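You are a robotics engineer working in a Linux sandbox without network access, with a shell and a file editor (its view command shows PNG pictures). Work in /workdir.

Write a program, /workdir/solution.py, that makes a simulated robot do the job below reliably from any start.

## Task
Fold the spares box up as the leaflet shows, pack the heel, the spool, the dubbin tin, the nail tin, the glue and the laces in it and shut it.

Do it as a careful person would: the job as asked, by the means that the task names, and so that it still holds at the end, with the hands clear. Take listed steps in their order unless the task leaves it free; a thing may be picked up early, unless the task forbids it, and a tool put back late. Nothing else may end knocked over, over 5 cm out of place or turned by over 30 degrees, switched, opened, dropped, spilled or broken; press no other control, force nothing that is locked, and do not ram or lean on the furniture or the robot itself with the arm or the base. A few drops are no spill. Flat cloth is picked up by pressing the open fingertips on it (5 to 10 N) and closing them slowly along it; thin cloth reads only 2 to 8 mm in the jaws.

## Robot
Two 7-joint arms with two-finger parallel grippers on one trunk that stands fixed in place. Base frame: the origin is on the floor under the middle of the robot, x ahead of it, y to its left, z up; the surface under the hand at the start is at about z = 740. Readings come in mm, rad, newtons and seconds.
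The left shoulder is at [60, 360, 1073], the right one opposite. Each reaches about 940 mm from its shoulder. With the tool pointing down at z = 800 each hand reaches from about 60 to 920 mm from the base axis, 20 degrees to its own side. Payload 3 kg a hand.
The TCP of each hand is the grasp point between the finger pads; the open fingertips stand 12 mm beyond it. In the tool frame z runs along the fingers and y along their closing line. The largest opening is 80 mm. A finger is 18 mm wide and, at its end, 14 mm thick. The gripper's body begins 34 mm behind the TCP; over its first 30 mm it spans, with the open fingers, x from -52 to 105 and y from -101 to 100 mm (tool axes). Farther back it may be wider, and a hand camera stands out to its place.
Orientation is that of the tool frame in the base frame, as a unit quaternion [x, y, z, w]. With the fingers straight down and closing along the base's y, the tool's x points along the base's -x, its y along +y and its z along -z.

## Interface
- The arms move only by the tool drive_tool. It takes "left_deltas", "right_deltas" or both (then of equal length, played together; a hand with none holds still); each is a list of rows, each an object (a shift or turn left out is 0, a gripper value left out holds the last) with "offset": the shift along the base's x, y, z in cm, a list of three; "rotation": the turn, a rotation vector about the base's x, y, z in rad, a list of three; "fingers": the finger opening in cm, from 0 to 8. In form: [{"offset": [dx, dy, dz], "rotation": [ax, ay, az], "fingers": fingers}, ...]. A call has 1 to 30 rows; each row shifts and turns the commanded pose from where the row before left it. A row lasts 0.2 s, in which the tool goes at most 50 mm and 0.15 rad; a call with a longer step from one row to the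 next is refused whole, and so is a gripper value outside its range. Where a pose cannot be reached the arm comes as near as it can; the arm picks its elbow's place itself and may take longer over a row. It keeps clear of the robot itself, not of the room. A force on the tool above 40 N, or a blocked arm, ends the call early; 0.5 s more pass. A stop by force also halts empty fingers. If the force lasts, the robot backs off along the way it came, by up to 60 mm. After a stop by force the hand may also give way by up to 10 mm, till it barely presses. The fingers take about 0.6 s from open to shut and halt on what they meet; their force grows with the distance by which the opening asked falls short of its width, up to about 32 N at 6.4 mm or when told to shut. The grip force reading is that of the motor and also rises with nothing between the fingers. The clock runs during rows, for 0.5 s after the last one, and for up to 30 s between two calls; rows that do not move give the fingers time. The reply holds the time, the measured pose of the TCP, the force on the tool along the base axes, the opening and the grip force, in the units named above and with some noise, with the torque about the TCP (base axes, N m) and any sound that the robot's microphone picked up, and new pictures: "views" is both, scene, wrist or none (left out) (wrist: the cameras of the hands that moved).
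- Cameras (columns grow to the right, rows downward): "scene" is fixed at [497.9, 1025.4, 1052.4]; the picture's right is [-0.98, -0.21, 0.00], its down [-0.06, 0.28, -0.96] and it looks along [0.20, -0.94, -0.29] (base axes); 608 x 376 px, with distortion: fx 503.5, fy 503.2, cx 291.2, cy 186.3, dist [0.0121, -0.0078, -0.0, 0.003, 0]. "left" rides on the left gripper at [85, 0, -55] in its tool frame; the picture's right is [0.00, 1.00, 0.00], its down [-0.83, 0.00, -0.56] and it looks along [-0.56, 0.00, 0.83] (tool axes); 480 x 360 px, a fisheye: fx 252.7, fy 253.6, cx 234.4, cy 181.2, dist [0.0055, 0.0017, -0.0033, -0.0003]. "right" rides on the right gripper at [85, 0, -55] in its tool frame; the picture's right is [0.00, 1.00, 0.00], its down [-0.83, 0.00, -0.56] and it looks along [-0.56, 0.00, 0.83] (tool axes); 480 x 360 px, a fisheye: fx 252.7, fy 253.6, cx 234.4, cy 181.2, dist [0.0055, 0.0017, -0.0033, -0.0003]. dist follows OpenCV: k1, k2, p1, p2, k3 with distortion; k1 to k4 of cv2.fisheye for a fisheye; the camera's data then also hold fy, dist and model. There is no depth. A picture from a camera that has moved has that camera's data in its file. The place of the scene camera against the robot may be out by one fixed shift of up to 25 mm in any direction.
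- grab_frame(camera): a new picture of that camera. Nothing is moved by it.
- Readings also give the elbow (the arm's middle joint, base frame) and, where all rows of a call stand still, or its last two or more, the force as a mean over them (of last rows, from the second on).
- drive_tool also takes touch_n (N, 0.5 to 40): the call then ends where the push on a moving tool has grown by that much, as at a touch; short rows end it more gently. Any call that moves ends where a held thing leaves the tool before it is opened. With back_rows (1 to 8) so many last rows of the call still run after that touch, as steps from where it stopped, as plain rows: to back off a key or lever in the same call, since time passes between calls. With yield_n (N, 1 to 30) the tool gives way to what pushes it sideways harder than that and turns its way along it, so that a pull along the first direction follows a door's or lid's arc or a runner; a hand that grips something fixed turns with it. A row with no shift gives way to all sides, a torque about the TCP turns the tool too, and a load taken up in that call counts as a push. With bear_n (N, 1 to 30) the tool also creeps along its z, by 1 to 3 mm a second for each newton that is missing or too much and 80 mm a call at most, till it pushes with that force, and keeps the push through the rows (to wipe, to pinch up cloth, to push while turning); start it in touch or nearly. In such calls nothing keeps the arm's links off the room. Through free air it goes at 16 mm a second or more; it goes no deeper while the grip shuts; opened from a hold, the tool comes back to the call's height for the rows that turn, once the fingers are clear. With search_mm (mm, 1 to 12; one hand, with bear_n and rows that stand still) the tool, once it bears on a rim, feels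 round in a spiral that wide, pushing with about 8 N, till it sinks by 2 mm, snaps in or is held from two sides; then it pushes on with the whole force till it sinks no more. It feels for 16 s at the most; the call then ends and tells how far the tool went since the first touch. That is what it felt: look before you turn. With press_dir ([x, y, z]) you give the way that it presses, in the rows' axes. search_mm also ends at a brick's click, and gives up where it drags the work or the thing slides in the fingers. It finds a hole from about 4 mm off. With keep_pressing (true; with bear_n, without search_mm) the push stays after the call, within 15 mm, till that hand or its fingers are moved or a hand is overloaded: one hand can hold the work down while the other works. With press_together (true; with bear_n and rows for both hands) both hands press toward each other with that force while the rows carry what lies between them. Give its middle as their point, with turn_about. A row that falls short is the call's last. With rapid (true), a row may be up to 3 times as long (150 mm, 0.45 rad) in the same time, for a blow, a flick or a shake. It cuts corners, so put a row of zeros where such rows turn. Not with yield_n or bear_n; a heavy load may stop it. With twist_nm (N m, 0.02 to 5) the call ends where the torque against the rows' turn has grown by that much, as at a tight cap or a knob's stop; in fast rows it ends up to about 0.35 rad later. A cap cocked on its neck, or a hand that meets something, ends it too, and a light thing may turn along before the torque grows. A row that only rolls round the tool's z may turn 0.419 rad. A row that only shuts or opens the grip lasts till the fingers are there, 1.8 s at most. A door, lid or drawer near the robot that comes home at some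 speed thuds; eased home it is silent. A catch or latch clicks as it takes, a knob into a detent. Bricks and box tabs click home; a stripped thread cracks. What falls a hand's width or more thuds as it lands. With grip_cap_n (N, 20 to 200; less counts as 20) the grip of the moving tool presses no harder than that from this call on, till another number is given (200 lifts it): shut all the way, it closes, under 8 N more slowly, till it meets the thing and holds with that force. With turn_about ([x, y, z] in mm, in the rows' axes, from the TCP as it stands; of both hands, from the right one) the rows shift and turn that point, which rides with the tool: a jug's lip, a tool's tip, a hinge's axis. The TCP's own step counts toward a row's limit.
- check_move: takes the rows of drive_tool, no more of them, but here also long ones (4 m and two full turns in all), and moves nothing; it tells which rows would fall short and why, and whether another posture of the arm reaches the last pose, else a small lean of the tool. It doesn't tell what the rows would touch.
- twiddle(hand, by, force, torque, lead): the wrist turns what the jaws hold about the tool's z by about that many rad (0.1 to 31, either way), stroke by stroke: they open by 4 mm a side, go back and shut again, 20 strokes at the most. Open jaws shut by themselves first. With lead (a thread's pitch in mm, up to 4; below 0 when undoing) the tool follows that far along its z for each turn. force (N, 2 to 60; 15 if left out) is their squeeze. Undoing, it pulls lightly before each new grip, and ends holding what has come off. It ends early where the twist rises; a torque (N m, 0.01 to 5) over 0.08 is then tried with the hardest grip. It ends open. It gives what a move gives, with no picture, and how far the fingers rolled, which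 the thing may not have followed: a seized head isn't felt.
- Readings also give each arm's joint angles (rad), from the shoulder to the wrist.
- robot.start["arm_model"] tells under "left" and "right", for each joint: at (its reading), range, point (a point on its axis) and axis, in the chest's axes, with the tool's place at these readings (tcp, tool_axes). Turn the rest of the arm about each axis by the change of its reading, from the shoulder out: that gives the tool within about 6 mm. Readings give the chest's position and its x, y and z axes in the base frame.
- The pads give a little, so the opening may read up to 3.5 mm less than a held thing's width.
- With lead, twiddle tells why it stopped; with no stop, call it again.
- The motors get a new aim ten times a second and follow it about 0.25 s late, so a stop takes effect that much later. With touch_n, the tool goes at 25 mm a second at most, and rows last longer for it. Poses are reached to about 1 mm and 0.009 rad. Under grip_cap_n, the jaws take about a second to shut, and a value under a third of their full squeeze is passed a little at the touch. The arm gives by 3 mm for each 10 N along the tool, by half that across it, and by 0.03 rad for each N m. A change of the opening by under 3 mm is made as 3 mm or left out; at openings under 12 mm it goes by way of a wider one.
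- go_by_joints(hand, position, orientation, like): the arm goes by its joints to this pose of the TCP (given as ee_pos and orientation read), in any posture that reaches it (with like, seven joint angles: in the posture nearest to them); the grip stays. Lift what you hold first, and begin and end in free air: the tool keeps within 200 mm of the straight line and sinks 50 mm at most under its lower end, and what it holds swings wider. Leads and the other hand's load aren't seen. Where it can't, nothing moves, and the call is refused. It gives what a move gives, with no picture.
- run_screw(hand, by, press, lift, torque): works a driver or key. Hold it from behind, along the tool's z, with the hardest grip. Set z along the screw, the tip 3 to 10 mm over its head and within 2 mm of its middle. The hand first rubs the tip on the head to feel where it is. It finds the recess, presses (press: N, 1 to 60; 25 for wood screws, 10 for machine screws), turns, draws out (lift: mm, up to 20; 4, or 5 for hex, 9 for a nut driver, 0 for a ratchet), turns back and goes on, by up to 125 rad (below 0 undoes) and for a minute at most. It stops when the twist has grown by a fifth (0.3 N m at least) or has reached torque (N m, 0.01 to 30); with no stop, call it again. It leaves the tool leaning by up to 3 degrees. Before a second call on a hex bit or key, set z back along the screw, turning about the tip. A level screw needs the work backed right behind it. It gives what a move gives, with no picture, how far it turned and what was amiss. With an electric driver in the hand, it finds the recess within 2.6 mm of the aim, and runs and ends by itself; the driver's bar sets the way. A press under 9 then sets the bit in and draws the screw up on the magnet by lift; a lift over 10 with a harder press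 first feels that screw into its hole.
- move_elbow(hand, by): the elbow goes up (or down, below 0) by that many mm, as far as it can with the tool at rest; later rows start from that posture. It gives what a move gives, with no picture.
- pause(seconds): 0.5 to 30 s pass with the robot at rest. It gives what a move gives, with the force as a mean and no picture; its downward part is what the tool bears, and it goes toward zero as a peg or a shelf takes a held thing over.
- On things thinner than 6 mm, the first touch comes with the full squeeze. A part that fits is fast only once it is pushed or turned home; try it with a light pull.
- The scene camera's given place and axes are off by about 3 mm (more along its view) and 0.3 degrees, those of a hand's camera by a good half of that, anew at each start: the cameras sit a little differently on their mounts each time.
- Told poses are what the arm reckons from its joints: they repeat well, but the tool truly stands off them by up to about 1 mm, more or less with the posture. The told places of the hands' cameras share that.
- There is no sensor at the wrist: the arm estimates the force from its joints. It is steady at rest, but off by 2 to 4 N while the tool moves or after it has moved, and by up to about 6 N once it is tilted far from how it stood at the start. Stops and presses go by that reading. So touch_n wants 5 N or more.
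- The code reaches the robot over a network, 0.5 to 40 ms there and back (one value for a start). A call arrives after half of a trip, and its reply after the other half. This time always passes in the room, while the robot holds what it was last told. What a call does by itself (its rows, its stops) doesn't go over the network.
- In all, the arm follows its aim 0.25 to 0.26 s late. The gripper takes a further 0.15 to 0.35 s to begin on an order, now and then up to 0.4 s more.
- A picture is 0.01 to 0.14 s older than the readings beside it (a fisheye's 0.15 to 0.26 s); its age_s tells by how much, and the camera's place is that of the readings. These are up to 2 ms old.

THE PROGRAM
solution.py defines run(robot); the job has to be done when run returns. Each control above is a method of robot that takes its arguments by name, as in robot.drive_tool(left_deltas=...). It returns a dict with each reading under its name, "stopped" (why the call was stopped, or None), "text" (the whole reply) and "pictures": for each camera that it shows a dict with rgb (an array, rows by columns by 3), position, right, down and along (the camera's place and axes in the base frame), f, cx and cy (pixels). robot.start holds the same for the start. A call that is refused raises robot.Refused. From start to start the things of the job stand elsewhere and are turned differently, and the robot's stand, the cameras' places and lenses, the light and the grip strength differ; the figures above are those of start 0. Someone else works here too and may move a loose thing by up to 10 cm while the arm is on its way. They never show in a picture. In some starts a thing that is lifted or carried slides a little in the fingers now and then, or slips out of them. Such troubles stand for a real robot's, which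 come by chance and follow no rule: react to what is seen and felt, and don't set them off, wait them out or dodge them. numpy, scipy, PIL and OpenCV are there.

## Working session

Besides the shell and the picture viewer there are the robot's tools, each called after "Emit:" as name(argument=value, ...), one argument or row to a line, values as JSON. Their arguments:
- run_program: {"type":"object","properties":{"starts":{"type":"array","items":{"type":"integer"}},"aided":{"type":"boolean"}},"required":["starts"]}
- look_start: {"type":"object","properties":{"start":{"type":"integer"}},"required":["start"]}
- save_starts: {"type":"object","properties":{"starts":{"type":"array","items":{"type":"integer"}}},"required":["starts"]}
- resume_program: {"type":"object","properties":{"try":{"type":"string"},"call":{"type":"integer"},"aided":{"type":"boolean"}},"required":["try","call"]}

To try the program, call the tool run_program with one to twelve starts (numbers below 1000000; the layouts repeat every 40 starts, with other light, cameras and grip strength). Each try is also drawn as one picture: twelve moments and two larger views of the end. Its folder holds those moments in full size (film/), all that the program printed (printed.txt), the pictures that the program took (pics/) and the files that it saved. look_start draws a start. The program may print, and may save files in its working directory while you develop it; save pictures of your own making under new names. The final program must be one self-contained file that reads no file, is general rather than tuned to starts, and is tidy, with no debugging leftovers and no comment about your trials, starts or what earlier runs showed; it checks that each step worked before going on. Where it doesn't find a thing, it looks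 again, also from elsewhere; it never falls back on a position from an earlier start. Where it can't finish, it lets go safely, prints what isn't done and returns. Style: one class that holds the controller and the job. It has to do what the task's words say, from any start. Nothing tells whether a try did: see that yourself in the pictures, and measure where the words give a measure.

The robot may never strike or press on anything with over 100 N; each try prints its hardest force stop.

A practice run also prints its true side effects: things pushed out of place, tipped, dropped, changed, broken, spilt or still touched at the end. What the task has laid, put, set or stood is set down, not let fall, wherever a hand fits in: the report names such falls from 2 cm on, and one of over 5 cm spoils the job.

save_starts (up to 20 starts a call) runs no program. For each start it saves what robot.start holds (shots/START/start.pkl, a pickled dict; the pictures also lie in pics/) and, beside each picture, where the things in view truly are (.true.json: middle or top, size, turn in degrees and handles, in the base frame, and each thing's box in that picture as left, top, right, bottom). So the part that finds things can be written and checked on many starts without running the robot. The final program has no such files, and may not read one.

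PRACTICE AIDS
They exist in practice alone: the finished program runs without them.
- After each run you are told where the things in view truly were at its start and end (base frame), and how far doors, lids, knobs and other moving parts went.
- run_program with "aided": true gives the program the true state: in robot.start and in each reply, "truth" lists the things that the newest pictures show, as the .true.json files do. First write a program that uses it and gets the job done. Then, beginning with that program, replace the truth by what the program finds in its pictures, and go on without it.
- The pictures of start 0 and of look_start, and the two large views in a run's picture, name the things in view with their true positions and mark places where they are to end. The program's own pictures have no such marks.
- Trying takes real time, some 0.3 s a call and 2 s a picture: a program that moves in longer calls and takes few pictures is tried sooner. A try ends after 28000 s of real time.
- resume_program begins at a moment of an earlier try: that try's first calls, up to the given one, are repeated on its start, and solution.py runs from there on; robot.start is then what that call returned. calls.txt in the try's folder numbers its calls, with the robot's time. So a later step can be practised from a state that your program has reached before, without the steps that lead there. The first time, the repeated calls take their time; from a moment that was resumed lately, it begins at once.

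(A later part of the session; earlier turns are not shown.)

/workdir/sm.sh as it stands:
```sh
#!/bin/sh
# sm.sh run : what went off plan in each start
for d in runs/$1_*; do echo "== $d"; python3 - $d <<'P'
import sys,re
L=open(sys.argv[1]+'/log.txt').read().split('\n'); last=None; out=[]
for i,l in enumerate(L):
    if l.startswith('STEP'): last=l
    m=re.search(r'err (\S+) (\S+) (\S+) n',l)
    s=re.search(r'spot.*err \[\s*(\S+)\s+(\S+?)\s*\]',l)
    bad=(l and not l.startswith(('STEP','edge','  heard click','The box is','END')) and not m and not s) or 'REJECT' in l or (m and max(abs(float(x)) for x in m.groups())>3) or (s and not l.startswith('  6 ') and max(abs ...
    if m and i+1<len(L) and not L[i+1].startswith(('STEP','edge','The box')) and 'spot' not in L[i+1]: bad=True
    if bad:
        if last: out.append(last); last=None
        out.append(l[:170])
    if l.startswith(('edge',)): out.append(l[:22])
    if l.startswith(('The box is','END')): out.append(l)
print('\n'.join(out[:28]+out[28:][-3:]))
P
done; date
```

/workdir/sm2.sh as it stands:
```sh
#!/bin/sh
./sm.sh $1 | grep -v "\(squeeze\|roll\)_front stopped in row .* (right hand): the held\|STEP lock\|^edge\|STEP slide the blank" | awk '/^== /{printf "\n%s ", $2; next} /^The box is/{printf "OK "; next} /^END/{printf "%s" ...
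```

Emit:
run_program(
  starts=[61,64,145,69,71,72,76,60,48,62,74,70],
  aided=true,
)

```text
start 61: the program ran to its end; ended at 900 s after 450 calls; force stops 0; side effects: none; picture: runs/069_start61/film.png
truly, at the start (base frame, mm): spares box middle [633.0, 287.0, 742.0], turned -7.0 degrees; heel middle [773.0, 31.0, 748.0], turned -108.0 degrees; spares box inside top [633.0, 289.0, 743.0], turned -7.0 degrees; spool middle [495.0, 35.0, 751.0], turned 155.0 degrees; dubbin tin middle [855.0, -142.0, 748.0], turned 141.0 degrees; nail tin middle [698.0, -182.0, 748.0], turned 94.0 degrees; glue middle [544.0, -66.0, 749.0], turned -44.0 degrees; laces middle [641.0, -57.0, 749.0], turned 114.0 degrees; spares box left side middle [495.0, 304.0, 742.0], turned to -0.0 degrees (shut 90.0, open 0.0); spares box left back ear middle [509.0, 415.0, 742.0], turned to -0.0 degrees (shut 90.0, open 0.0); spares box back wall middle [646.0, 400.0, 742.0], turned to -0.1 degrees (shut 90.0, open 0.0); spares box left front ear middle [482.0, 192.0, 742.0], turned to 0.0 degrees (shut 90.0, open 0.0); spares box front wall middle [619.0, 175.0, 742.0], turned to 0.0 degrees (shut 90.0, open 0.0); spares box left lid wing middle [533.0, 526.0, 742.0], turned to 0.0 degrees (shut 90.0, open 0.0); spares box lid middle [659.0, 507.0, 742.0], turned to 0.1 degrees (shut 90.0, open 0.0); spares box wall top middle [616.0, 145.0, 742.0], turned to -0.0 degrees (shut 90.0, open 0.0)
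truly, at the end (base frame, mm): spares box middle [582.0, 2.0, 741.0], turned 0.0 degrees; spares box wall top middle [583.0, -81.0, 795.0], turned to 85.1 degrees (shut 90.0, open 0.0); spares box front wall middle [583.0, -85.0, 768.0], turned to 89.5 degrees (shut 90.0, open 0.0); spares box lid middle [582.0, 9.0, 792.0], turned to 94.1 degrees (shut 90.0, open 0.0); spares box left lid wing middle [477.0, 6.0, 771.0], turned to 94.4 degrees (shut 90.0, open 0.0); spares box left side middle [471.0, 2.0, 768.0], turned to 89.6 degrees (shut 90.0, open 0.0); spares box right side middle [694.0, 3.0, 768.0], turned to 89.6 degrees (shut 90.0, open 0.0); spares box back wall middle [582.0, 90.0, 768.0], turned to 87.8 degrees (shut 90.0, open 0.0); suede eraser middle [612.0, -532.0, 757.0], turned -90.0 degrees; cream jar middle [522.0, -547.0, 763.0], turned -90.0 degrees
truly, parts that move: spares box left side turns from 90 (shut) to 0 (open) degrees: -0 at the start, -0.7 to 91.5 on the way, 89.6 at the end; spares box left back ear turns from 90 (shut) to 0 (open) degrees: -0 at the start, -0 to 165.1 on the way, 89.5 at the end; spares box back wall turns from 90 (shut) to 0 (open) degrees: -0.1 at the start, -0.9 to 90.6 on the way, 87.8 at the end; spares box left front ear turns from 90 (shut) to 0 (open) degrees: 0 at the start, -0.3 to 164 on the way, 89.6 at the end; spares box front wall turns from 90 (shut) to 0 (open) degrees: 0 at the start, 0 to 90.5 on the way, 89.5 at the end; spares box left lid wing turns from 90 (shut) to 0 (open) degrees: 0 at the start, 0 to 163.7 on the way, 94.4 at the end; spares box lid turns from 90 (shut) to 0 (open) degrees: 0.1 at the start, -1.5 to 94.1 on the way, 94.1 at the end; spares box wall top turns from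 90 (shut) to 0 (open) degrees: -0 at the start, -0 to 98.5 on the way, 85.1 at the end

start 64: the program ran to its end; ended at 858 s after 430 calls; force stops 0; side effects: none; picture: runs/069_start64/film.png
truly, at the start (base frame, mm): spares box middle [652.0, 199.0, 741.0], turned -18.0 degrees; heel middle [858.0, -163.0, 748.0], turned 153.0 degrees; spares box inside top [652.0, 201.0, 743.0], turned -18.0 degrees; spool middle [729.0, -206.0, 751.0], turned 115.0 degrees; dubbin tin middle [604.0, -74.0, 748.0], turned 36.0 degrees; nail tin middle [854.0, -249.0, 748.0], turned -6.0 degrees; glue middle [710.0, -101.0, 749.0], turned -85.0 degrees; laces middle [820.0, 14.0, 749.0], turned -32.0 degrees; spares box front wall middle [616.0, 92.0, 741.0], turned to -0.0 degrees (shut 90.0, open 0.0); spares box left side middle [521.0, 242.0, 741.0], turned to 0.0 degrees (shut 90.0, open 0.0); spares box wall top middle [607.0, 63.0, 741.0], turned to -0.0 degrees (shut 90.0, open 0.0); spares box left front ear middle [486.0, 135.0, 741.0], turned to -0.0 degrees (shut 90.0, open 0.0); spares box back wall middle [687.0, 307.0, 741.0], turned to -0.0 degrees (shut 90.0, open 0.0); spares box inner wall middle [598.0, 35.0, 741.0], turned to -0.0 degrees (shut 90.0, open 0.0); spares box right side middle [783.0, 156.0, 741.0], turned to 0.0 degrees (shut 90.0, open 0.0); spares box left back ear middle [556.0, 349.0, 741.0], turned to 0.0 degrees (shut 90.0, open 0.0)
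truly, at the end (base frame, mm): spares box middle [631.0, 1.0, 741.0], turned 0.0 degrees; spares box wall top middle [631.0, -83.0, 795.0], turned to 85.7 degrees (shut 90.0, open 0.0); spares box front wall middle [631.0, -86.0, 768.0], turned to 89.5 degrees (shut 90.0, open 0.0); spares box inner wall middle [631.0, -79.0, 769.0], turned to 93.5 degrees (shut 90.0, open 0.0); spares box lid middle [631.0, 8.0, 792.0], turned to 94.1 degrees (shut 90.0, open 0.0); spares box left lid wing middle [526.0, 5.0, 771.0], turned to 94.8 degrees (shut 90.0, open 0.0); spares box left side middle [520.0, 1.0, 768.0], turned to 89.6 degrees (shut 90.0, open 0.0); spares box right side middle [743.0, 0.0, 768.0], turned to 89.6 degrees (shut 90.0, open 0.0); spares box back wall middle [632.0, 88.0, 768.0], turned to 87.8 degrees (shut 90.0, open 0.0); suede eraser middle [662.0, -532.0, 757.0], turned -90.0 degrees; cream jar middle [572.0, -547.0, 763.0], turned -90.0 degrees
truly, parts that move: spares box front wall turns from 90 (shut) to 0 (open) degrees: -0 at the start, -0 to 90.5 on the way, 89.5 at the end; spares box left side turns from 90 (shut) to 0 (open) degrees: 0 at the start, -1.2 to 91.5 on the way, 89.6 at the end; spares box wall top turns from 90 (shut) to 0 (open) degrees: -0 at the start, -0 to 97.6 on the way, 85.7 at the end; spares box left front ear turns from 90 (shut) to 0 (open) degrees: -0 at the start, -0.1 to 165.5 on the way, 89.6 at the end; spares box back wall turns from 90 (shut) to 0 (open) degrees: -0 at the start, -0.6 to 90.6 on the way, 87.8 at the end; spares box inner wall turns from 90 (shut) to 0 (open) degrees: -0 at the start, -0 to 106.7 on the way, 93.5 at the end; spares box right side turns from 90 (shut) to 0 (open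) degrees: 0 at the start, -0.1 to 92 on the way, 89.6 at the end; spares box left back ear turns from 90 (shut) to 0 (open) degrees: 0 at the start, 0 to 164 on the way, 89.7 at the end

start 145: the program ran to its end; ended at 847 s after 414 calls; force stops 1, the hardest at 40 N; side effects: none; picture: runs/069_start145/film.png
truly, at the start (base frame, mm): spares box middle [547.0, 174.0, 741.0], turned 4.0 degrees; heel middle [661.0, -84.0, 748.0], turned -75.0 degrees; spares box inside top [547.0, 176.0, 743.0], turned 4.0 degrees; spool middle [450.0, -274.0, 751.0], turned -111.0 degrees; dubbin tin middle [614.0, -225.0, 748.0], turned 166.0 degrees; nail tin middle [803.0, -208.0, 748.0], turned -138.0 degrees; glue middle [492.0, -135.0, 749.0], turned 87.0 degrees; laces middle [698.0, -216.0, 749.0], turned -7.0 degrees; spares box front wall middle [555.0, 61.0, 741.0], turned to -0.0 degrees (shut 90.0, open 0.0); spares box wall top middle [558.0, 32.0, 741.0], turned to -0.0 degrees (shut 90.0, open 0.0); spares box left side middle [409.0, 164.0, 741.0], turned to 0.0 degrees (shut 90.0, open 0.0); spares box left front ear middle [418.0, 52.0, 741.0], turned to -0.0 degrees (shut 90.0, open 0.0); spares box inner wall middle [560.0, 2.0, 741.0], turned to -0.0 degrees (shut 90.0, open 0.0); spares box back wall middle [538.0, 287.0, 741.0], turned to -0.0 degrees (shut 90.0, open 0.0); suede eraser middle [562.0, -532.0, 757.0], turned -90.0 degrees; spares box right side middle [685.0, 185.0, 741.0], turned to 0.0 degrees (shut 90.0, open 0.0)
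truly, at the end (base frame, mm): spares box wall top middle [549.0, -81.0, 795.0], turned to 86.0 degrees (shut 90.0, open 0.0); spares box front wall middle [549.0, -84.0, 768.0], turned to 89.5 degrees (shut 90.0, open 0.0); spares box inner wall middle [549.0, -77.0, 769.0], turned to 93.2 degrees (shut 90.0, open 0.0); spares box lid middle [549.0, 10.0, 792.0], turned to 94.2 degrees (shut 90.0, open 0.0); spares box right side middle [661.0, 2.0, 768.0], turned to 89.6 degrees (shut 90.0, open 0.0); spares box left side middle [438.0, 4.0, 768.0], turned to 89.6 degrees (shut 90.0, open 0.0); spares box back wall middle [550.0, 91.0, 768.0], turned to 87.8 degrees (shut 90.0, open 0.0); suede eraser middle [562.0, -532.0, 757.0], turned -90.0 degrees; cream jar middle [472.0, -547.0, 763.0], turned -90.0 degrees; leaflet middle [904.0, 130.0, 873.0], turned -90.0 degrees
truly, parts that move: spares box front wall turns from 90 (shut) to 0 (open) degrees: -0 at the start, -0 to 90.5 on the way, 89.5 at the end; spares box wall top turns from 90 (shut) to 0 (open) degrees: -0 at the start, -0 to 98.4 on the way, 86 at the end; spares box left side turns from 90 (shut) to 0 (open) degrees: 0 at the start, -0.1 to 92 on the way, 89.6 at the end; spares box left front ear turns from 90 (shut) to 0 (open) degrees: -0 at the start, -0.1 to 165.2 on the way, 89.6 at the end; spares box inner wall turns from 90 (shut) to 0 (open) degrees: -0 at the start, -0 to 110.3 on the way, 93.2 at the end; spares box back wall turns from 90 (shut) to 0 (open) degrees: -0 at the start, -0.9 to 90.6 on the way, 87.8 at the end; spares box right side turns from 90 (shut) to 0 (open) degrees: 0 at the start, -0.2 to 92 on the way, 89.6 at the end; spares box left back ear turns from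 90 (shut) to 0 (open) degrees: 0 at the start, 0 to 165.2 on the way, 89.7 at the end

start 69: the program ran to its end; ended at 888 s after 442 calls; force stops 0; side effects: none; picture: runs/069_start69/film.png
truly, at the start (base frame, mm): spares box middle [565.0, 246.0, 742.0], turned -28.0 degrees; heel middle [739.0, -12.0, 748.0], turned 67.0 degrees; spares box inside top [565.0, 248.0, 743.0], turned -28.0 degrees; spool middle [660.0, -96.0, 751.0], turned 8.0 degrees; dubbin tin middle [598.0, -27.0, 748.0], turned -153.0 degrees; nail tin middle [650.0, -220.0, 748.0], turned -152.0 degrees; glue middle [451.0, -37.0, 749.0], turned -61.0 degrees; laces middle [823.0, -146.0, 749.0], turned 134.0 degrees; spares box left side middle [442.0, 310.0, 742.0], turned to -0.0 degrees (shut 90.0, open 0.0); spares box left back ear middle [494.0, 410.0, 742.0], turned to -0.0 degrees (shut 90.0, open 0.0); spares box left front ear middle [390.0, 210.0, 742.0], turned to -0.0 degrees (shut 90.0, open 0.0); spares box back wall middle [617.0, 347.0, 742.0], turned to -0.1 degrees (shut 90.0, open 0.0); spares box front wall middle [512.0, 146.0, 742.0], turned to 0.0 degrees (shut 90.0, open 0.0); suede eraser middle [562.0, -482.0, 757.0], turned -90.0 degrees; spares box wall top middle [498.0, 119.0, 742.0], turned to -0.0 degrees (shut 90.0, open 0.0); spares box inner wall middle [485.0, 93.0, 742.0], turned to 0.0 degrees (shut 90.0, open 0.0)
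truly, at the end (base frame, mm): spares box middle [561.0, 1.0, 741.0], turned 0.0 degrees; spares box wall top middle [560.0, -83.0, 795.0], turned to 85.8 degrees (shut 90.0, open 0.0); spares box front wall middle [560.0, -86.0, 768.0], turned to 89.5 degrees (shut 90.0, open 0.0); spares box lid middle [561.0, 8.0, 791.0], turned to 94.5 degrees (shut 90.0, open 0.0); spares box right side middle [672.0, 0.0, 768.0], turned to 89.6 degrees (shut 90.0, open 0.0); spares box left side middle [449.0, 1.0, 768.0], turned to 89.6 degrees (shut 90.0, open 0.0); spares box back wall middle [561.0, 88.0, 768.0], turned to 87.8 degrees (shut 90.0, open 0.0); suede eraser middle [562.0, -482.0, 757.0], turned -90.0 degrees; cream jar middle [472.0, -497.0, 763.0], turned -90.0 degrees; leaflet middle [952.0, 240.0, 873.0], turned -94.0 degrees
truly, parts that move: spares box left side turns from 90 (shut) to 0 (open) degrees: -0 at the start, -0.1 to 92 on the way, 89.6 at the end; spares box left back ear turns from 90 (shut) to 0 (open) degrees: -0 at the start, -0 to 162.9 on the way, 89.7 at the end; spares box left front ear turns from 90 (shut) to 0 (open) degrees: -0 at the start, -0.1 to 165.7 on the way, 89.6 at the end; spares box back wall turns from 90 (shut) to 0 (open) degrees: -0.1 at the start, -0.2 to 90.6 on the way, 87.8 at the end; spares box front wall turns from 90 (shut) to 0 (open) degrees: 0 at the start, 0 to 90.5 on the way, 89.5 at the end; spares box wall top turns from 90 (shut) to 0 (open) degrees: -0 at the start, -0 to 98.4 on the way, 85.8 at the end; spares box inner wall turns from 90 (shut) to 0 (open) degrees: 0 at the start, 0 to 110.5 on the way, 93.4 at the end; spares box lid turns from 90 (shut) to 0 (open) degrees: 0.1 at the start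, -1.5 to 94.5 on the way, 94.5 at the end

start 71: the program ran to its end; ended at 850 s after 434 calls; force stops 0; side effects: none; picture: runs/069_start71/film.png
truly, at the start (base frame, mm): spares box middle [592.0, 272.0, 741.0], turned -1.0 degrees; heel middle [860.0, -107.0, 748.0], turned -132.0 degrees; spares box inside top [592.0, 274.0, 743.0], turned -1.0 degrees; spool middle [675.0, -17.0, 751.0], turned -175.0 degrees; dubbin tin middle [800.0, -211.0, 748.0], turned -97.0 degrees; nail tin middle [568.0, -216.0, 748.0], turned -15.0 degrees; glue middle [562.0, 22.0, 749.0], turned 132.0 degrees; laces middle [629.0, -137.0, 749.0], turned -103.0 degrees; spares box left side middle [454.0, 275.0, 741.0], turned to 0.0 degrees (shut 90.0, open 0.0); spares box left front ear middle [451.0, 163.0, 741.0], turned to -0.0 degrees (shut 90.0, open 0.0); spares box front wall middle [589.0, 159.0, 741.0], turned to -0.0 degrees (shut 90.0, open 0.0); spares box wall top middle [589.0, 129.0, 741.0], turned to -0.0 degrees (shut 90.0, open 0.0); spares box inner wall middle [588.0, 100.0, 741.0], turned to -0.0 degrees (shut 90.0, open 0.0); suede eraser middle [612.0, -482.0, 757.0], turned -90.0 degrees; spares box left back ear middle [457.0, 388.0, 741.0], turned to 0.0 degrees (shut 90.0, open 0.0); spares box back wall middle [595.0, 385.0, 741.0], turned to -0.0 degrees (shut 90.0, open 0.0)
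truly, at the end (base frame, mm): spares box middle [584.0, 3.0, 741.0], turned 0.0 degrees; dubbin tin middle [531.0, 52.0, 751.0], turned -99.0 degrees; spares box lid flap middle [584.0, -70.0, 816.0], turned to 89.9 degrees (shut 90.0, open 0.0); spares box wall top middle [584.0, -80.0, 795.0], turned to 85.7 degrees (shut 90.0, open 0.0); spares box front wall middle [584.0, -84.0, 768.0], turned to 89.4 degrees (shut 90.0, open 0.0); spares box lid middle [584.0, 15.0, 816.0], turned to 78.3 degrees (shut 90.0, open 0.0); spares box left lid wing middle [478.0, 6.0, 797.0], turned to 93.6 degrees (shut 90.0, open 0.0); spares box left side middle [472.0, 3.0, 768.0], turned to 88.9 degrees (shut 90.0, open 0.0); spares box right side middle [696.0, 3.0, 768.0], turned to 88.9 degrees (shut 90.0, open 0.0); spares box back wall middle [584.0, 92.0, 768.0], turned to 86.2 degrees (shut 90.0, open 0.0); spares box left back ear middle [501.0, 87.0, 769.0], turned to 89.3 degrees (shut 90.0, open 0.0); suede eraser middle [612.0, -482.0, 757.0], turned -90.0 degrees; cream jar middle [522.0, -497.0, 763.0], turned -90.0 degrees
truly, parts that move: spares box left side turns from 90 (shut) to 0 (open) degrees: 0 at the start, -0.6 to 91.1 on the way, 88.9 at the end; spares box left front ear turns from 90 (shut) to 0 (open) degrees: -0 at the start, -0.1 to 164.2 on the way, 89.6 at the end; spares box front wall turns from 90 (shut) to 0 (open) degrees: -0 at the start, -0 to 90.5 on the way, 89.4 at the end; spares box wall top turns from 90 (shut) to 0 (open) degrees: -0 at the start, -0 to 98.3 on the way, 85.7 at the end; spares box inner wall turns from 90 (shut) to 0 (open) degrees: -0 at the start, -0 to 110 on the way, 93.5 at the end; spares box left back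 ear turns from 90 (shut) to 0 (open) degrees: 0 at the start, 0 to 165.2 on the way, 89.3 at the end; spares box back wall turns from 90 (shut) to 0 (open) degrees: -0 at the start, -0.8 to 90.6 on the way, 86.2 at the end; spares box lid turns from 90 (shut) to 0 (open) degrees: 0 at the start, -1.5 to 78.4 on the way, 78.3 at the end

start 72: the program ran to its end; ended at 900 s after 446 calls; force stops 0; side effects: none; picture: runs/069_start72/film.png
truly, at the start (base frame, mm): spares box middle [637.0, 309.0, 742.0], turned -23.0 degrees; heel middle [692.0, -114.0, 748.0], turned -62.0 degrees; spares box inside top [638.0, 311.0, 743.0], turned -23.0 degrees; spool middle [752.0, 38.0, 751.0], turned -125.0 degrees; dubbin tin middle [732.0, -202.0, 748.0], turned 97.0 degrees; nail tin middle [530.0, 46.0, 748.0], turned -95.0 degrees; glue middle [793.0, -74.0, 749.0], turned -122.0 degrees; laces middle [573.0, -47.0, 749.0], turned -19.0 degrees; spares box front wall middle [592.0, 205.0, 742.0], turned to 0.0 degrees (shut 90.0, open 0.0); spares box wall top middle [581.0, 177.0, 742.0], turned to -0.0 degrees (shut 90.0, open 0.0); spares box inner wall middle [569.0, 150.0, 742.0], turned to 0.0 degrees (shut 90.0, open 0.0); spares box right side middle [764.0, 255.0, 742.0], turned to -0.0 degrees (shut 90.0, open 0.0); spares box left side middle [510.0, 363.0, 742.0], turned to -0.0 degrees (shut 90.0, open 0.0); spares box right front ear middle [720.0, 151.0, 742.0], turned to 0.0 degrees (shut 90.0, open 0.0); spares box left front ear middle [466.0, 260.0, 742.0], turned to -0.0 degrees (shut 90.0, open 0.0); spares box back wall middle [682.0, 413.0, 742.0], turned to -0.1 degrees (shut 90.0, open 0.0)
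truly, at the end (base frame, mm): spares box middle [584.0, 1.0, 741.0], turned 0.0 degrees; spares box wall top middle [584.0, -83.0, 795.0], turned to 84.8 degrees (shut 90.0, open 0.0); spares box front wall middle [584.0, -86.0, 768.0], turned to 89.5 degrees (shut 90.0, open 0.0); spares box lid middle [583.0, 8.0, 792.0], turned to 93.9 degrees (shut 90.0, open 0.0); spares box left lid wing middle [477.0, 5.0, 771.0], turned to 92.3 degrees (shut 90.0, open 0.0); spares box left side middle [472.0, 1.0, 768.0], turned to 89.5 degrees (shut 90.0, open 0.0); spares box right side middle [695.0, 1.0, 768.0], turned to 89.5 degrees (shut 90.0, open 0.0); spares box back wall middle [583.0, 89.0, 768.0], turned to 87.7 degrees (shut 90.0, open 0.0); suede eraser middle [612.0, -482.0, 757.0], turned -90.0 degrees; cream jar middle [522.0, -497.0, 763.0], turned -90.0 degrees; leaflet middle [962.0, 314.0, 873.0], turned -100.0 degrees
truly, parts that move: spares box front wall turns from 90 (shut) to 0 (open) degrees: 0 at the start, 0 to 90.5 on the way, 89.5 at the end; spares box wall top turns from 90 (shut) to 0 (open) degrees: -0 at the start, -0 to 98.4 on the way, 84.8 at the end; spares box inner wall turns from 90 (shut) to 0 (open) degrees: 0 at the start, 0 to 115.2 on the way, 94.4 at the end; spares box right side turns from 90 (shut) to 0 (open) degrees: -0 at the start, -0.2 to 92 on the way, 89.5 at the end; spares box left side turns from 90 (shut) to 0 (open) degrees: -0 at the start, -0.2 to 91.5 on the way, 89.5 at the end; spares box right front ear turns from 90 (shut) to 0 (open) degrees: 0 at the start, 0 to 166.1 on the way, 89.6 at the end; spares box left front ear turns from 90 (shut) to 0 (open) degrees: -0 at the start, -0.2 to 164.3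 on the way, 89.6 at the end; spares box back wall turns from 90 (shut) to 0 (open) degrees: -0.1 at the start, -0.9 to 90.6 on the way, 87.7 at the end

start 76: the program ran to its end; ended at 858 s after 422 calls; force stops 0; side effects: none; picture: runs/069_start76/film.png
truly, at the start (base frame, mm): spares box middle [647.0, 155.0, 741.0], turned -11.0 degrees; heel middle [738.0, -106.0, 748.0], turned 3.0 degrees; spares box inside top [647.0, 157.0, 743.0], turned -11.0 degrees; spool middle [548.0, -287.0, 751.0], turned 108.0 degrees; dubbin tin middle [812.0, -239.0, 748.0], turned 9.0 degrees; nail tin middle [634.0, -213.0, 748.0], turned 37.0 degrees; glue middle [733.0, -324.0, 749.0], turned -40.0 degrees; laces middle [588.0, -102.0, 749.0], turned -141.0 degrees; spares box front wall middle [624.0, 44.0, 741.0], turned to -0.0 degrees (shut 90.0, open 0.0); spares box back wall middle [669.0, 266.0, 741.0], turned to -0.0 degrees (shut 90.0, open 0.0); spares box right side middle [782.0, 127.0, 741.0], turned to 0.0 degrees (shut 90.0, open 0.0); spares box wall top middle [618.0, 15.0, 741.0], turned to -0.0 degrees (shut 90.0, open 0.0); spares box left side middle [511.0, 182.0, 741.0], turned to 0.0 degrees (shut 90.0, open 0.0); spares box inner wall middle [612.0, -14.0, 741.0], turned to -0.0 degrees (shut 90.0, open 0.0); spares box right front ear middle [760.0, 17.0, 741.0], turned to -0.0 degrees (shut 90.0, open 0.0); spares box left front ear middle [489.0, 72.0, 741.0], turned to -0.0 degrees (shut 90.0, open 0.0)
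truly, at the end (base frame, mm): spares box middle [583.0, 3.0, 741.0], turned 0.0 degrees; spares box wall top middle [583.0, -80.0, 795.0], turned to 84.7 degrees (shut 90.0, open 0.0); spares box front wall middle [583.0, -83.0, 768.0], turned to 89.5 degrees (shut 90.0, open 0.0); spares box inner wall middle [583.0, -76.0, 769.0], turned to 94.5 degrees (shut 90.0, open 0.0); spares box lid middle [583.0, 11.0, 792.0], turned to 94.2 degrees (shut 90.0, open 0.0); spares box right side middle [695.0, 3.0, 768.0], turned to 89.6 degrees (shut 90.0, open 0.0); spares box left side middle [472.0, 4.0, 768.0], turned to 89.6 degrees (shut 90.0, open 0.0); spares box back wall middle [584.0, 91.0, 768.0], turned to 87.7 degrees (shut 90.0, open 0.0); suede eraser middle [612.0, -582.0, 757.0], turned -90.0 degrees
truly, parts that move: spares box front wall turns from 90 (shut) to 0 (open) degrees: -0 at the start, -0 to 90.5 on the way, 89.5 at the end; spares box back wall turns from 90 (shut) to 0 (open) degrees: -0 at the start, -1 to 90.6 on the way, 87.7 at the end; spares box right side turns from 90 (shut) to 0 (open) degrees: 0 at the start, -0.1 to 92 on the way, 89.6 at the end; spares box wall top turns from 90 (shut) to 0 (open) degrees: -0 at the start, -0 to 98.2 on the way, 84.7 at the end; spares box left side turns from 90 (shut) to 0 (open) degrees: 0 at the start, -0.8 to 91.9 on the way, 89.6 at the end; spares box inner wall turns from 90 (shut) to 0 (open) degrees: -0 at the start, -0 to 115.1 on the way, 94.5 at the end; spares box right front ear turns from 90 (shut) to 0 (open) degrees: -0 at the start, -0 to 165.1 on the way, 89.6 at the end; spares box left front ear turns from 90 (shut) to 0 (open) degrees: -0 at the start, -0.1 to 164.9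 on the way, 89.6 at the end

start 60: the program ran to its end; ended at 852 s after 422 calls; force stops 0; side effects: none; picture: runs/069_start60/film.png
truly, at the start (base frame, mm): spares box middle [645.0, 107.0, 741.0], turned -8.0 degrees; heel middle [835.0, -292.0, 748.0], turned 89.0 degrees; spares box inside top [645.0, 109.0, 743.0], turned -8.0 degrees; spool middle [630.0, -179.0, 751.0], turned 96.0 degrees; dubbin tin middle [699.0, -207.0, 748.0], turned -157.0 degrees; nail tin middle [899.0, -376.0, 748.0], turned 111.0 degrees; glue middle [671.0, -334.0, 749.0], turned -151.0 degrees; laces middle [574.0, -322.0, 749.0], turned 61.0 degrees; spares box back wall middle [661.0, 219.0, 741.0], turned to -0.0 degrees (shut 90.0, open 0.0); spares box right side middle [782.0, 87.0, 741.0], turned to 0.0 degrees (shut 90.0, open 0.0); spares box front wall middle [628.0, -5.0, 741.0], turned to -0.0 degrees (shut 90.0, open 0.0); spares box right back ear middle [798.0, 199.0, 741.0], turned to 0.0 degrees (shut 90.0, open 0.0); spares box left side middle [508.0, 127.0, 741.0], turned to 0.0 degrees (shut 90.0, open 0.0); spares box wall top middle [624.0, -34.0, 741.0], turned to -0.0 degrees (shut 90.0, open 0.0); spares box right front ear middle [765.0, -24.0, 741.0], turned to -0.0 degrees (shut 90.0, open 0.0); spares box left back ear middle [525.0, 239.0, 741.0], turned to 0.0 degrees (shut 90.0, open 0.0)
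truly, at the end (base frame, mm): spares box middle [632.0, 1.0, 741.0], turned 0.0 degrees; spares box wall top middle [632.0, -82.0, 795.0], turned to 84.7 degrees (shut 90.0, open 0.0); spares box front wall middle [631.0, -86.0, 768.0], turned to 89.5 degrees (shut 90.0, open 0.0); spares box inner wall middle [632.0, -79.0, 769.0], turned to 94.4 degrees (shut 90.0, open 0.0); spares box lid middle [632.0, 8.0, 792.0], turned to 94.2 degrees (shut 90.0, open 0.0); spares box left side middle [520.0, 2.0, 768.0], turned to 89.6 degrees (shut 90.0, open 0.0); spares box right side middle [744.0, 1.0, 768.0], turned to 89.6 degrees (shut 90.0, open 0.0); spares box back wall middle [632.0, 89.0, 768.0], turned to 87.8 degrees (shut 90.0, open 0.0)
truly, parts that move: spares box back wall turns from 90 (shut) to 0 (open) degrees: -0 at the start, -0.7 to 90.6 on the way, 87.8 at the end; spares box right side turns from 90 (shut) to 0 (open) degrees: 0 at the start, 0 to 92 on the way, 89.6 at the end; spares box front wall turns from 90 (shut) to 0 (open) degrees: -0 at the start, -0 to 90.5 on the way, 89.5 at the end; spares box right back ear turns from 90 (shut) to 0 (open) degrees: 0 at the start, 0 to 164.5 on the way, 89.9 at the end; spares box left side turns from 90 (shut) to 0 (open) degrees: 0 at the start, -1.3 to 92 on the way, 89.6 at the end; spares box wall top turns from 90 (shut) to 0 (open) degrees: -0 at the start, -0 to 98.4 on the way, 84.7 at the end; spares box right front ear turns from 90 (shut) to 0 (open) degrees: -0 at the start, -0 to 166.5 on the way, 89.6 at the end; spares box left back ear turns from 90 (shut) to 0 (open) degrees: 0 at the start, 0 to 164.1 on the way, 89.9 at the end

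start 48: the program ran to its end; ended at 842 s after 414 calls; force stops 1, the hardest at 40 N; side effects: none; picture: runs/069_start48/film.png
truly, at the start (base frame, mm): spares box middle [594.0, 320.0, 741.0], turned 35.0 degrees; heel middle [606.0, -110.0, 748.0], turned 5.0 degrees; spares box inside top [593.0, 321.0, 743.0], turned 35.0 degrees; spool middle [607.0, -15.0, 751.0], turned 124.0 degrees; dubbin tin middle [521.0, -42.0, 748.0], turned -141.0 degrees; nail tin middle [779.0, -181.0, 748.0], turned 178.0 degrees; glue middle [454.0, 68.0, 749.0], turned 12.0 degrees; laces middle [573.0, 60.0, 749.0], turned -156.0 degrees; spares box left side middle [482.0, 240.0, 741.0], turned to 0.0 degrees (shut 90.0, open 0.0); spares box left back ear middle [417.0, 332.0, 741.0], turned to 0.0 degrees (shut 90.0, open 0.0); spares box back wall middle [529.0, 412.0, 741.0], turned to -0.0 degrees (shut 90.0, open 0.0); spares box left front ear middle [547.0, 148.0, 741.0], turned to -0.0 degrees (shut 90.0, open 0.0); spares box left lid wing middle [361.0, 430.0, 741.0], turned to 0.0 degrees (shut 90.0, open 0.0); spares box front wall middle [660.0, 227.0, 741.0], turned to -0.0 degrees (shut 90.0, open 0.0); spares box lid middle [467.0, 501.0, 741.0], turned to -0.0 degrees (shut 90.0, open 0.0); spares box wall top middle [677.0, 203.0, 741.0], turned to -0.0 degrees (shut 90.0, open 0.0)
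truly, at the end (base frame, mm): spares box middle [543.0, 2.0, 741.0], turned 0.0 degrees; spares box wall top middle [544.0, -81.0, 795.0], turned to 86.8 degrees (shut 90.0, open 0.0); spares box front wall middle [544.0, -84.0, 768.0], turned to 89.5 degrees (shut 90.0, open 0.0); spares box lid middle [543.0, 10.0, 792.0], turned to 94.2 degrees (shut 90.0, open 0.0); spares box left lid wing middle [438.0, 6.0, 771.0], turned to 94.5 degrees (shut 90.0, open 0.0); spares box left side middle [431.0, 2.0, 768.0], turned to 89.6 degrees (shut 90.0, open 0.0); spares box right side middle [655.0, 3.0, 768.0], turned to 89.6 degrees (shut 90.0, open 0.0); suede eraser middle [562.0, -432.0, 757.0], turned -90.0 degrees; spares box back wall middle [543.0, 90.0, 768.0], turned to 87.8 degrees (shut 90.0, open 0.0); cream jar middle [472.0, -447.0, 763.0], turned -90.0 degrees; leaflet middle [904.0, 329.0, 873.0], turned -91.0 degrees; welt brush middle [472.0, -552.0, 759.0], turned -90.0 degrees
truly, parts that move: spares box left side turns from 90 (shut) to 0 (open) degrees: 0 at the start, -0.2 to 92 on the way, 89.6 at the end; spares box left back ear turns from 90 (shut) to 0 (open) degrees: 0 at the start, -0.2 to 165.4 on the way, 89.7 at the end; spares box back wall turns from 90 (shut) to 0 (open) degrees: -0 at the start, -0.4 to 90.6 on the way, 87.8 at the end; spares box left front ear turns from 90 (shut) to 0 (open) degrees: -0 at the start, -0 to 165.4 on the way, 89.6 at the end; spares box left lid wing turns from 90 (shut) to 0 (open) degrees: 0 at the start, 0 to 164.5 on the way, 94.5 at the end; spares box front wall turns from 90 (shut) to 0 (open) degrees: -0 at the start, -0 to 90.5 on the way, 89.5 at the end; spares box lid turns from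 90 (shut) to 0 (open) degrees: -0 at the start, -1.5 to 94.2 on the way, 94.2 at the end; spares box wall top turns from 90 (shut) to 0 (open) degrees: -0 at the start, -0 to 97.5 on the way, 86.8 at the end

start 62: the program ran to its end; ended at 809 s after 393 calls; force stops 0; side effects: none; picture: runs/069_start62/film.png
truly, at the start (base frame, mm): spares box middle [475.0, 246.0, 742.0], turned 11.0 degrees; heel middle [649.0, -127.0, 748.0], turned -51.0 degrees; spares box inside top [475.0, 248.0, 743.0], turned 11.0 degrees; spool middle [513.0, -196.0, 751.0], turned 104.0 degrees; dubbin tin middle [330.0, -14.0, 748.0], turned 26.0 degrees; nail tin middle [371.0, -203.0, 748.0], turned -28.0 degrees; glue middle [527.0, -20.0, 749.0], turned 174.0 degrees; laces middle [678.0, -233.0, 749.0], turned -173.0 degrees; leaflet middle [778.0, 244.0, 873.0], turned -88.0 degrees; spares box right side middle [611.0, 273.0, 742.0], turned to -0.0 degrees (shut 90.0, open 0.0); spares box right front ear middle [632.0, 162.0, 742.0], turned to 0.0 degrees (shut 90.0, open 0.0); spares box right back ear middle [589.0, 383.0, 742.0], turned to -0.0 degrees (shut 90.0, open 0.0); spares box front wall middle [497.0, 135.0, 742.0], turned to 0.0 degrees (shut 90.0, open 0.0); spares box back wall middle [454.0, 358.0, 742.0], turned to -0.1 degrees (shut 90.0, open 0.0); spares box wall top middle [502.0, 106.0, 742.0], turned to -0.0 degrees (shut 90.0, open 0.0); spares box inner wall middle [508.0, 77.0, 742.0], turned to 0.0 degrees (shut 90.0, open 0.0)
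truly, at the end (base frame, mm): spares box middle [411.0, -4.0, 741.0], turned 1.0 degrees; spares box wall top middle [411.0, -88.0, 795.0], turned to 85.5 degrees (shut 90.0, open 0.0); spares box front wall middle [411.0, -91.0, 768.0], turned to 89.5 degrees (shut 90.0, open 0.0); spares box inner wall middle [411.0, -84.0, 769.0], turned to 93.7 degrees (shut 90.0, open 0.0); spares box lid flap middle [411.0, -79.0, 769.0], turned to 86.4 degrees (shut 90.0, open 0.0); spares box lid middle [410.0, 3.0, 793.0], turned to 93.4 degrees (shut 90.0, open 0.0); spares box right side middle [522.0, -3.0, 768.0], turned to 89.4 degrees (shut 90.0, open 0.0); spares box back wall middle [410.0, 84.0, 768.0], turned to 87.7 degrees (shut 90.0, open 0.0); spares box left lid wing middle [305.0, -1.0, 772.0], turned to 93.7 degrees (shut 90.0, open 0.0); spares box left side middle [299.0, -5.0, 768.0], turned to 89.4 degrees (shut 90.0, open 0.0); leaflet middle [778.0, 244.0, 873.0], turned -88.0 degrees; suede eraser middle [412.0, -532.0, 757.0], turned -90.0 degrees
truly, parts that move: spares box right side turns from 90 (shut) to 0 (open) degrees: -0 at the start, -0.2 to 92 on the way, 89.4 at the end; spares box right front ear turns from 90 (shut) to 0 (open) degrees: 0 at the start, 0 to 166.1 on the way, 89.6 at the end; spares box right back ear turns from 90 (shut) to 0 (open) degrees: -0 at the start, -0 to 166.1 on the way, 89.6 at the end; spares box front wall turns from 90 (shut) to 0 (open) degrees: 0 at the start, 0 to 90.5 on the way, 89.5 at the end; spares box back wall turns from 90 (shut) to 0 (open) degrees: -0.1 at the start, -0.7 to 90.6 on the way, 87.7 at the end; spares box wall top turns from 90 (shut) to 0 (open) degrees: -0 at the start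, -0 to 98.5 on the way, 85.5 at the end; spares box inner wall turns from 90 (shut) to 0 (open) degrees: 0 at the start, 0 to 110.5 on the way, 93.7 at the end; spares box left back ear turns from 90 (shut) to 0 (open) degrees: -0 at the start, -0 to 163.7 on the way, 89.6 at the end

start 74: the program ran to its end; ended at 836 s after 420 calls; force stops 0; side effects: none; picture: runs/069_start74/film.png
truly, at the start (base frame, mm): spares box middle [494.0, 253.0, 741.0], turned 28.0 degrees; heel middle [468.0, -144.0, 748.0], turned 152.0 degrees; spares box inside top [494.0, 254.0, 743.0], turned 28.0 degrees; spool middle [606.0, 24.0, 751.0], turned 141.0 degrees; dubbin tin middle [572.0, -81.0, 748.0], turned 116.0 degrees; nail tin middle [701.0, -231.0, 748.0], turned -155.0 degrees; glue middle [409.0, -20.0, 749.0], turned 103.0 degrees; laces middle [745.0, -75.0, 749.0], turned 80.0 degrees; spares box right side middle [617.0, 318.0, 741.0], turned to 0.0 degrees (shut 90.0, open 0.0); spares box right front ear middle [669.0, 218.0, 741.0], turned to -0.0 degrees (shut 90.0, open 0.0); spares box front wall middle [548.0, 153.0, 741.0], turned to -0.0 degrees (shut 90.0, open 0.0); leaflet middle [850.0, 234.0, 873.0], turned -89.0 degrees; spares box wall top middle [562.0, 126.0, 741.0], turned to -0.0 degrees (shut 90.0, open 0.0); spares box inner wall middle [575.0, 100.0, 741.0], turned to -0.0 degrees (shut 90.0, open 0.0); spares box right back ear middle [564.0, 417.0, 741.0], turned to 0.0 degrees (shut 90.0, open 0.0); spares box back wall middle [441.0, 353.0, 741.0], turned to -0.0 degrees (shut 90.0, open 0.0)
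truly, at the end (base frame, mm): spares box wall top middle [506.0, -81.0, 795.0], turned to 85.3 degrees (shut 90.0, open 0.0); spares box front wall middle [506.0, -84.0, 768.0], turned to 89.5 degrees (shut 90.0, open 0.0); spares box inner wall middle [506.0, -77.0, 769.0], turned to 93.9 degrees (shut 90.0, open 0.0); spares box lid middle [507.0, 9.0, 792.0], turned to 94.2 degrees (shut 90.0, open 0.0); spares box right side middle [618.0, 2.0, 768.0], turned to 89.6 degrees (shut 90.0, open 0.0); spares box left side middle [395.0, 3.0, 768.0], turned to 89.6 degrees (shut 90.0, open 0.0); spares box back wall middle [507.0, 90.0, 768.0], turned to 87.8 degrees (shut 90.0, open 0.0); suede eraser middle [462.0, -482.0, 757.0], turned -90.0 degrees; cream jar middle [372.0, -497.0, 763.0], turned -90.0 degrees; leaflet middle [850.0, 234.0, 873.0], turned -89.0 degrees
truly, parts that move: spares box right side turns from 90 (shut) to 0 (open) degrees: 0 at the start, -0.1 to 92 on the way, 89.6 at the end; spares box right front ear turns from 90 (shut) to 0 (open) degrees: -0 at the start, -0 to 167.2 on the way, 89.6 at the end; spares box front wall turns from 90 (shut) to 0 (open) degrees: -0 at the start, -0 to 90.5 on the way, 89.5 at the end; spares box wall top turns from 90 (shut) to 0 (open) degrees: -0 at the start, -0 to 98.3 on the way, 85.3 at the end; spares box inner wall turns from 90 (shut) to 0 (open) degrees: -0 at the start, -0 to 111.8 on the way, 93.9 at the end; spares box right back ear turns from 90 (shut) to 0 (open) degrees: 0 at the start, 0 to 166.6 on the way, 89.8 at the end; spares box back wall turns from 90 (shut) to 0 (open) degrees: -0 at the start, -0.6 to 90.6 on the way, 87.8 at the end; spares box left back ear turns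 from 90 (shut) to 0 (open) degrees: 0 at the start, 0 to 165.5 on the way, 89.7 at the end

start 70: the program ran to its end; ended at 827 s after 407 calls; force stops 0; side effects: none; picture: runs/069_start70/film.png
truly, at the start (base frame, mm): spares box middle [512.0, 126.0, 741.0], turned 11.0 degrees; heel middle [706.0, -129.0, 748.0], turned -102.0 degrees; spares box inside top [512.0, 127.0, 743.0], turned 11.0 degrees; spool middle [673.0, -286.0, 751.0], turned -104.0 degrees; dubbin tin middle [553.0, -304.0, 748.0], turned 21.0 degrees; nail tin middle [582.0, -145.0, 748.0], turned -157.0 degrees; glue middle [404.0, -170.0, 749.0], turned -44.0 degrees; laces middle [547.0, -221.0, 749.0], turned -9.0 degrees; leaflet middle [848.0, 148.0, 873.0], turned -90.0 degrees; spares box right side middle [648.0, 152.0, 741.0], turned to 0.0 degrees (shut 90.0, open 0.0); spares box right front ear middle [669.0, 41.0, 741.0], turned to -0.0 degrees (shut 90.0, open 0.0); spares box right back ear middle [627.0, 262.0, 741.0], turned to 0.0 degrees (shut 90.0, open 0.0); suede eraser middle [512.0, -582.0, 757.0], turned -90.0 degrees; spares box front wall middle [534.0, 15.0, 741.0], turned to -0.0 degrees (shut 90.0, open 0.0); spares box wall top middle [539.0, -15.0, 741.0], turned to -0.0 degrees (shut 90.0, open 0.0); spares box inner wall middle [545.0, -44.0, 741.0], turned to -0.0 degrees (shut 90.0, open 0.0)
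truly, at the end (base frame, mm): spares box middle [490.0, 2.0, 741.0], turned 0.0 degrees; spares box wall top middle [490.0, -81.0, 795.0], turned to 85.0 degrees (shut 90.0, open 0.0); spares box front wall middle [490.0, -85.0, 768.0], turned to 89.5 degrees (shut 90.0, open 0.0); spares box inner wall middle [490.0, -77.0, 769.0], turned to 94.2 degrees (shut 90.0, open 0.0); spares box lid middle [490.0, 9.0, 792.0], turned to 94.2 degrees (shut 90.0, open 0.0); spares box left side middle [378.0, 2.0, 768.0], turned to 89.6 degrees (shut 90.0, open 0.0); spares box right side middle [602.0, 2.0, 768.0], turned to 89.6 degrees (shut 90.0, open 0.0); spares box back wall middle [490.0, 90.0, 768.0], turned to 87.8 degrees (shut 90.0, open 0.0); leaflet middle [848.0, 148.0, 873.0], turned -90.0 degrees; suede eraser middle [512.0, -582.0, 757.0], turned -90.0 degrees
truly, parts that move: spares box right side turns from 90 (shut) to 0 (open) degrees: 0 at the start, 0 to 92 on the way, 89.6 at the end; spares box right front ear turns from 90 (shut) to 0 (open) degrees: -0 at the start, -0 to 166.4 on the way, 89.6 at the end; spares box right back ear turns from 90 (shut) to 0 (open) degrees: 0 at the start, 0 to 165.3 on the way, 89.7 at the end; spares box front wall turns from 90 (shut) to 0 (open) degrees: -0 at the start, -0 to 90.5 on the way, 89.5 at the end; spares box wall top turns from 90 (shut) to 0 (open) degrees: -0 at the start, -0 to 98.6 on the way, 85 at the end; spares box inner wall turns from 90 (shut) to 0 (open) degrees: -0 at the start, -0 to 110.2 on the way, 94.2 at the end; spares box back wall turns from 90 (shut) to 0 (open) degrees: -0 at the start, -0.8 to 90.6 on the way, 87.8 at the end; spares box left back ear turns from 90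 (shut) to 0 (open) degrees: 0 at the start, 0 to 165.9 on the way, 89.7 at the end
```

```bash
cd /workdir; ./sm2.sh 069
```

```text
runs/069_start145 
   STEP fold the back ears 97
     STOP call 102 fold_ears stopped in row 13 (right hand): the force on the tool passed its limit at 40 N (the readings are from after the stop); t
   While trying to fold the back ears: stopped in row 13 (right hand): the force on the tool passed its limit at 40 N (the readings are from after the st
     withdraw 102 RuntimeError('stopped in row 13 (right hand): the force on the tool passed its limit at 40 N (the readings are
   112 200s box 564 101 3.1 err -0.2 0.7 0.1 n252 m0.20 NFE=86(85) NBE=24 FFE=86 FBE=15OK 847s
runs/069_start48 
     STOP call 77 clamp_ears stopped in row 5 (left hand): the force on the tool passed its limit at 40 N (the readings are from after the stop); the
   89 153s box 559 111 -0.1 err -0.9 0.6 -0.1 n230 m0.16 OK 842s
runs/069_start60 
   35 56s box 648 47 0.1 err -1.4 -0.3 0.1 n231 m0.22 
   STEP raise the back wall 269
     STOP call 339 pack stopped in row 13 (right hand): the held thing left the tool; the commanded pose is now the measured one
     withdraw 339 RuntimeError('the nail tin slipped out')
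     STOP call 354 pack stopped in row 5 (right hand): the held thing left the tool; the commanded pose is now the measured one
     withdraw 354 RuntimeError('the nail tin slipped out')OK 851s
runs/069_start61 
   106 184s box 560 109 0.2 err 0.0 0.4 0.2 n238 m0.17 NFE=24 NBE=14OK 900s
runs/069_start62 
   STEP raise the back wall 278
     MISS call 370 left 4 every row is in reachOK 809s
runs/069_start64 
   62 102s box 648 47 0.2 err -0.3 -0.2 0.2 n231 m0.19 
   91 153s box 560 109 -0.0 err -0.4 -0.7 -0.0 n236 m0.21 NFE=16 NBE=15OK 858s
runs/069_start69 
     withdraw 11 RuntimeError('the spool was not between the fingers')
   88 147s box 557 110 -0.1 err 0.1 -0.2 -0.1 n230 m0.27 OK 888s
runs/069_start70 
   STEP raise the back wall 278
     withdraw 296 RuntimeError('the heel was not between the fingers')OK 827s
runs/069_start71 
   103 168s box 560 110 -0.1 err -0.9 -1.3 -0.1 n234 m0.18 NFE=16 NBE=14OK 850s
runs/069_start72 
   STEP raise the back wall 319
     withdraw 350 RuntimeError('the spool was not between the fingers')OK 900s
runs/069_start74 
   77 126s box 502 212 19.4 err 0.6 0.2 0.4 n198 m0.15 
   92 153s box 518 110 0.3 err 0.8 0.5 0.3 n230 m0.19 OK 836s
runs/069_start76 
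   STEP raise the back wall 294
     withdraw 351 RuntimeError('the nail tin was not between the fingers')OK 858s
   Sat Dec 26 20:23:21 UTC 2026
```

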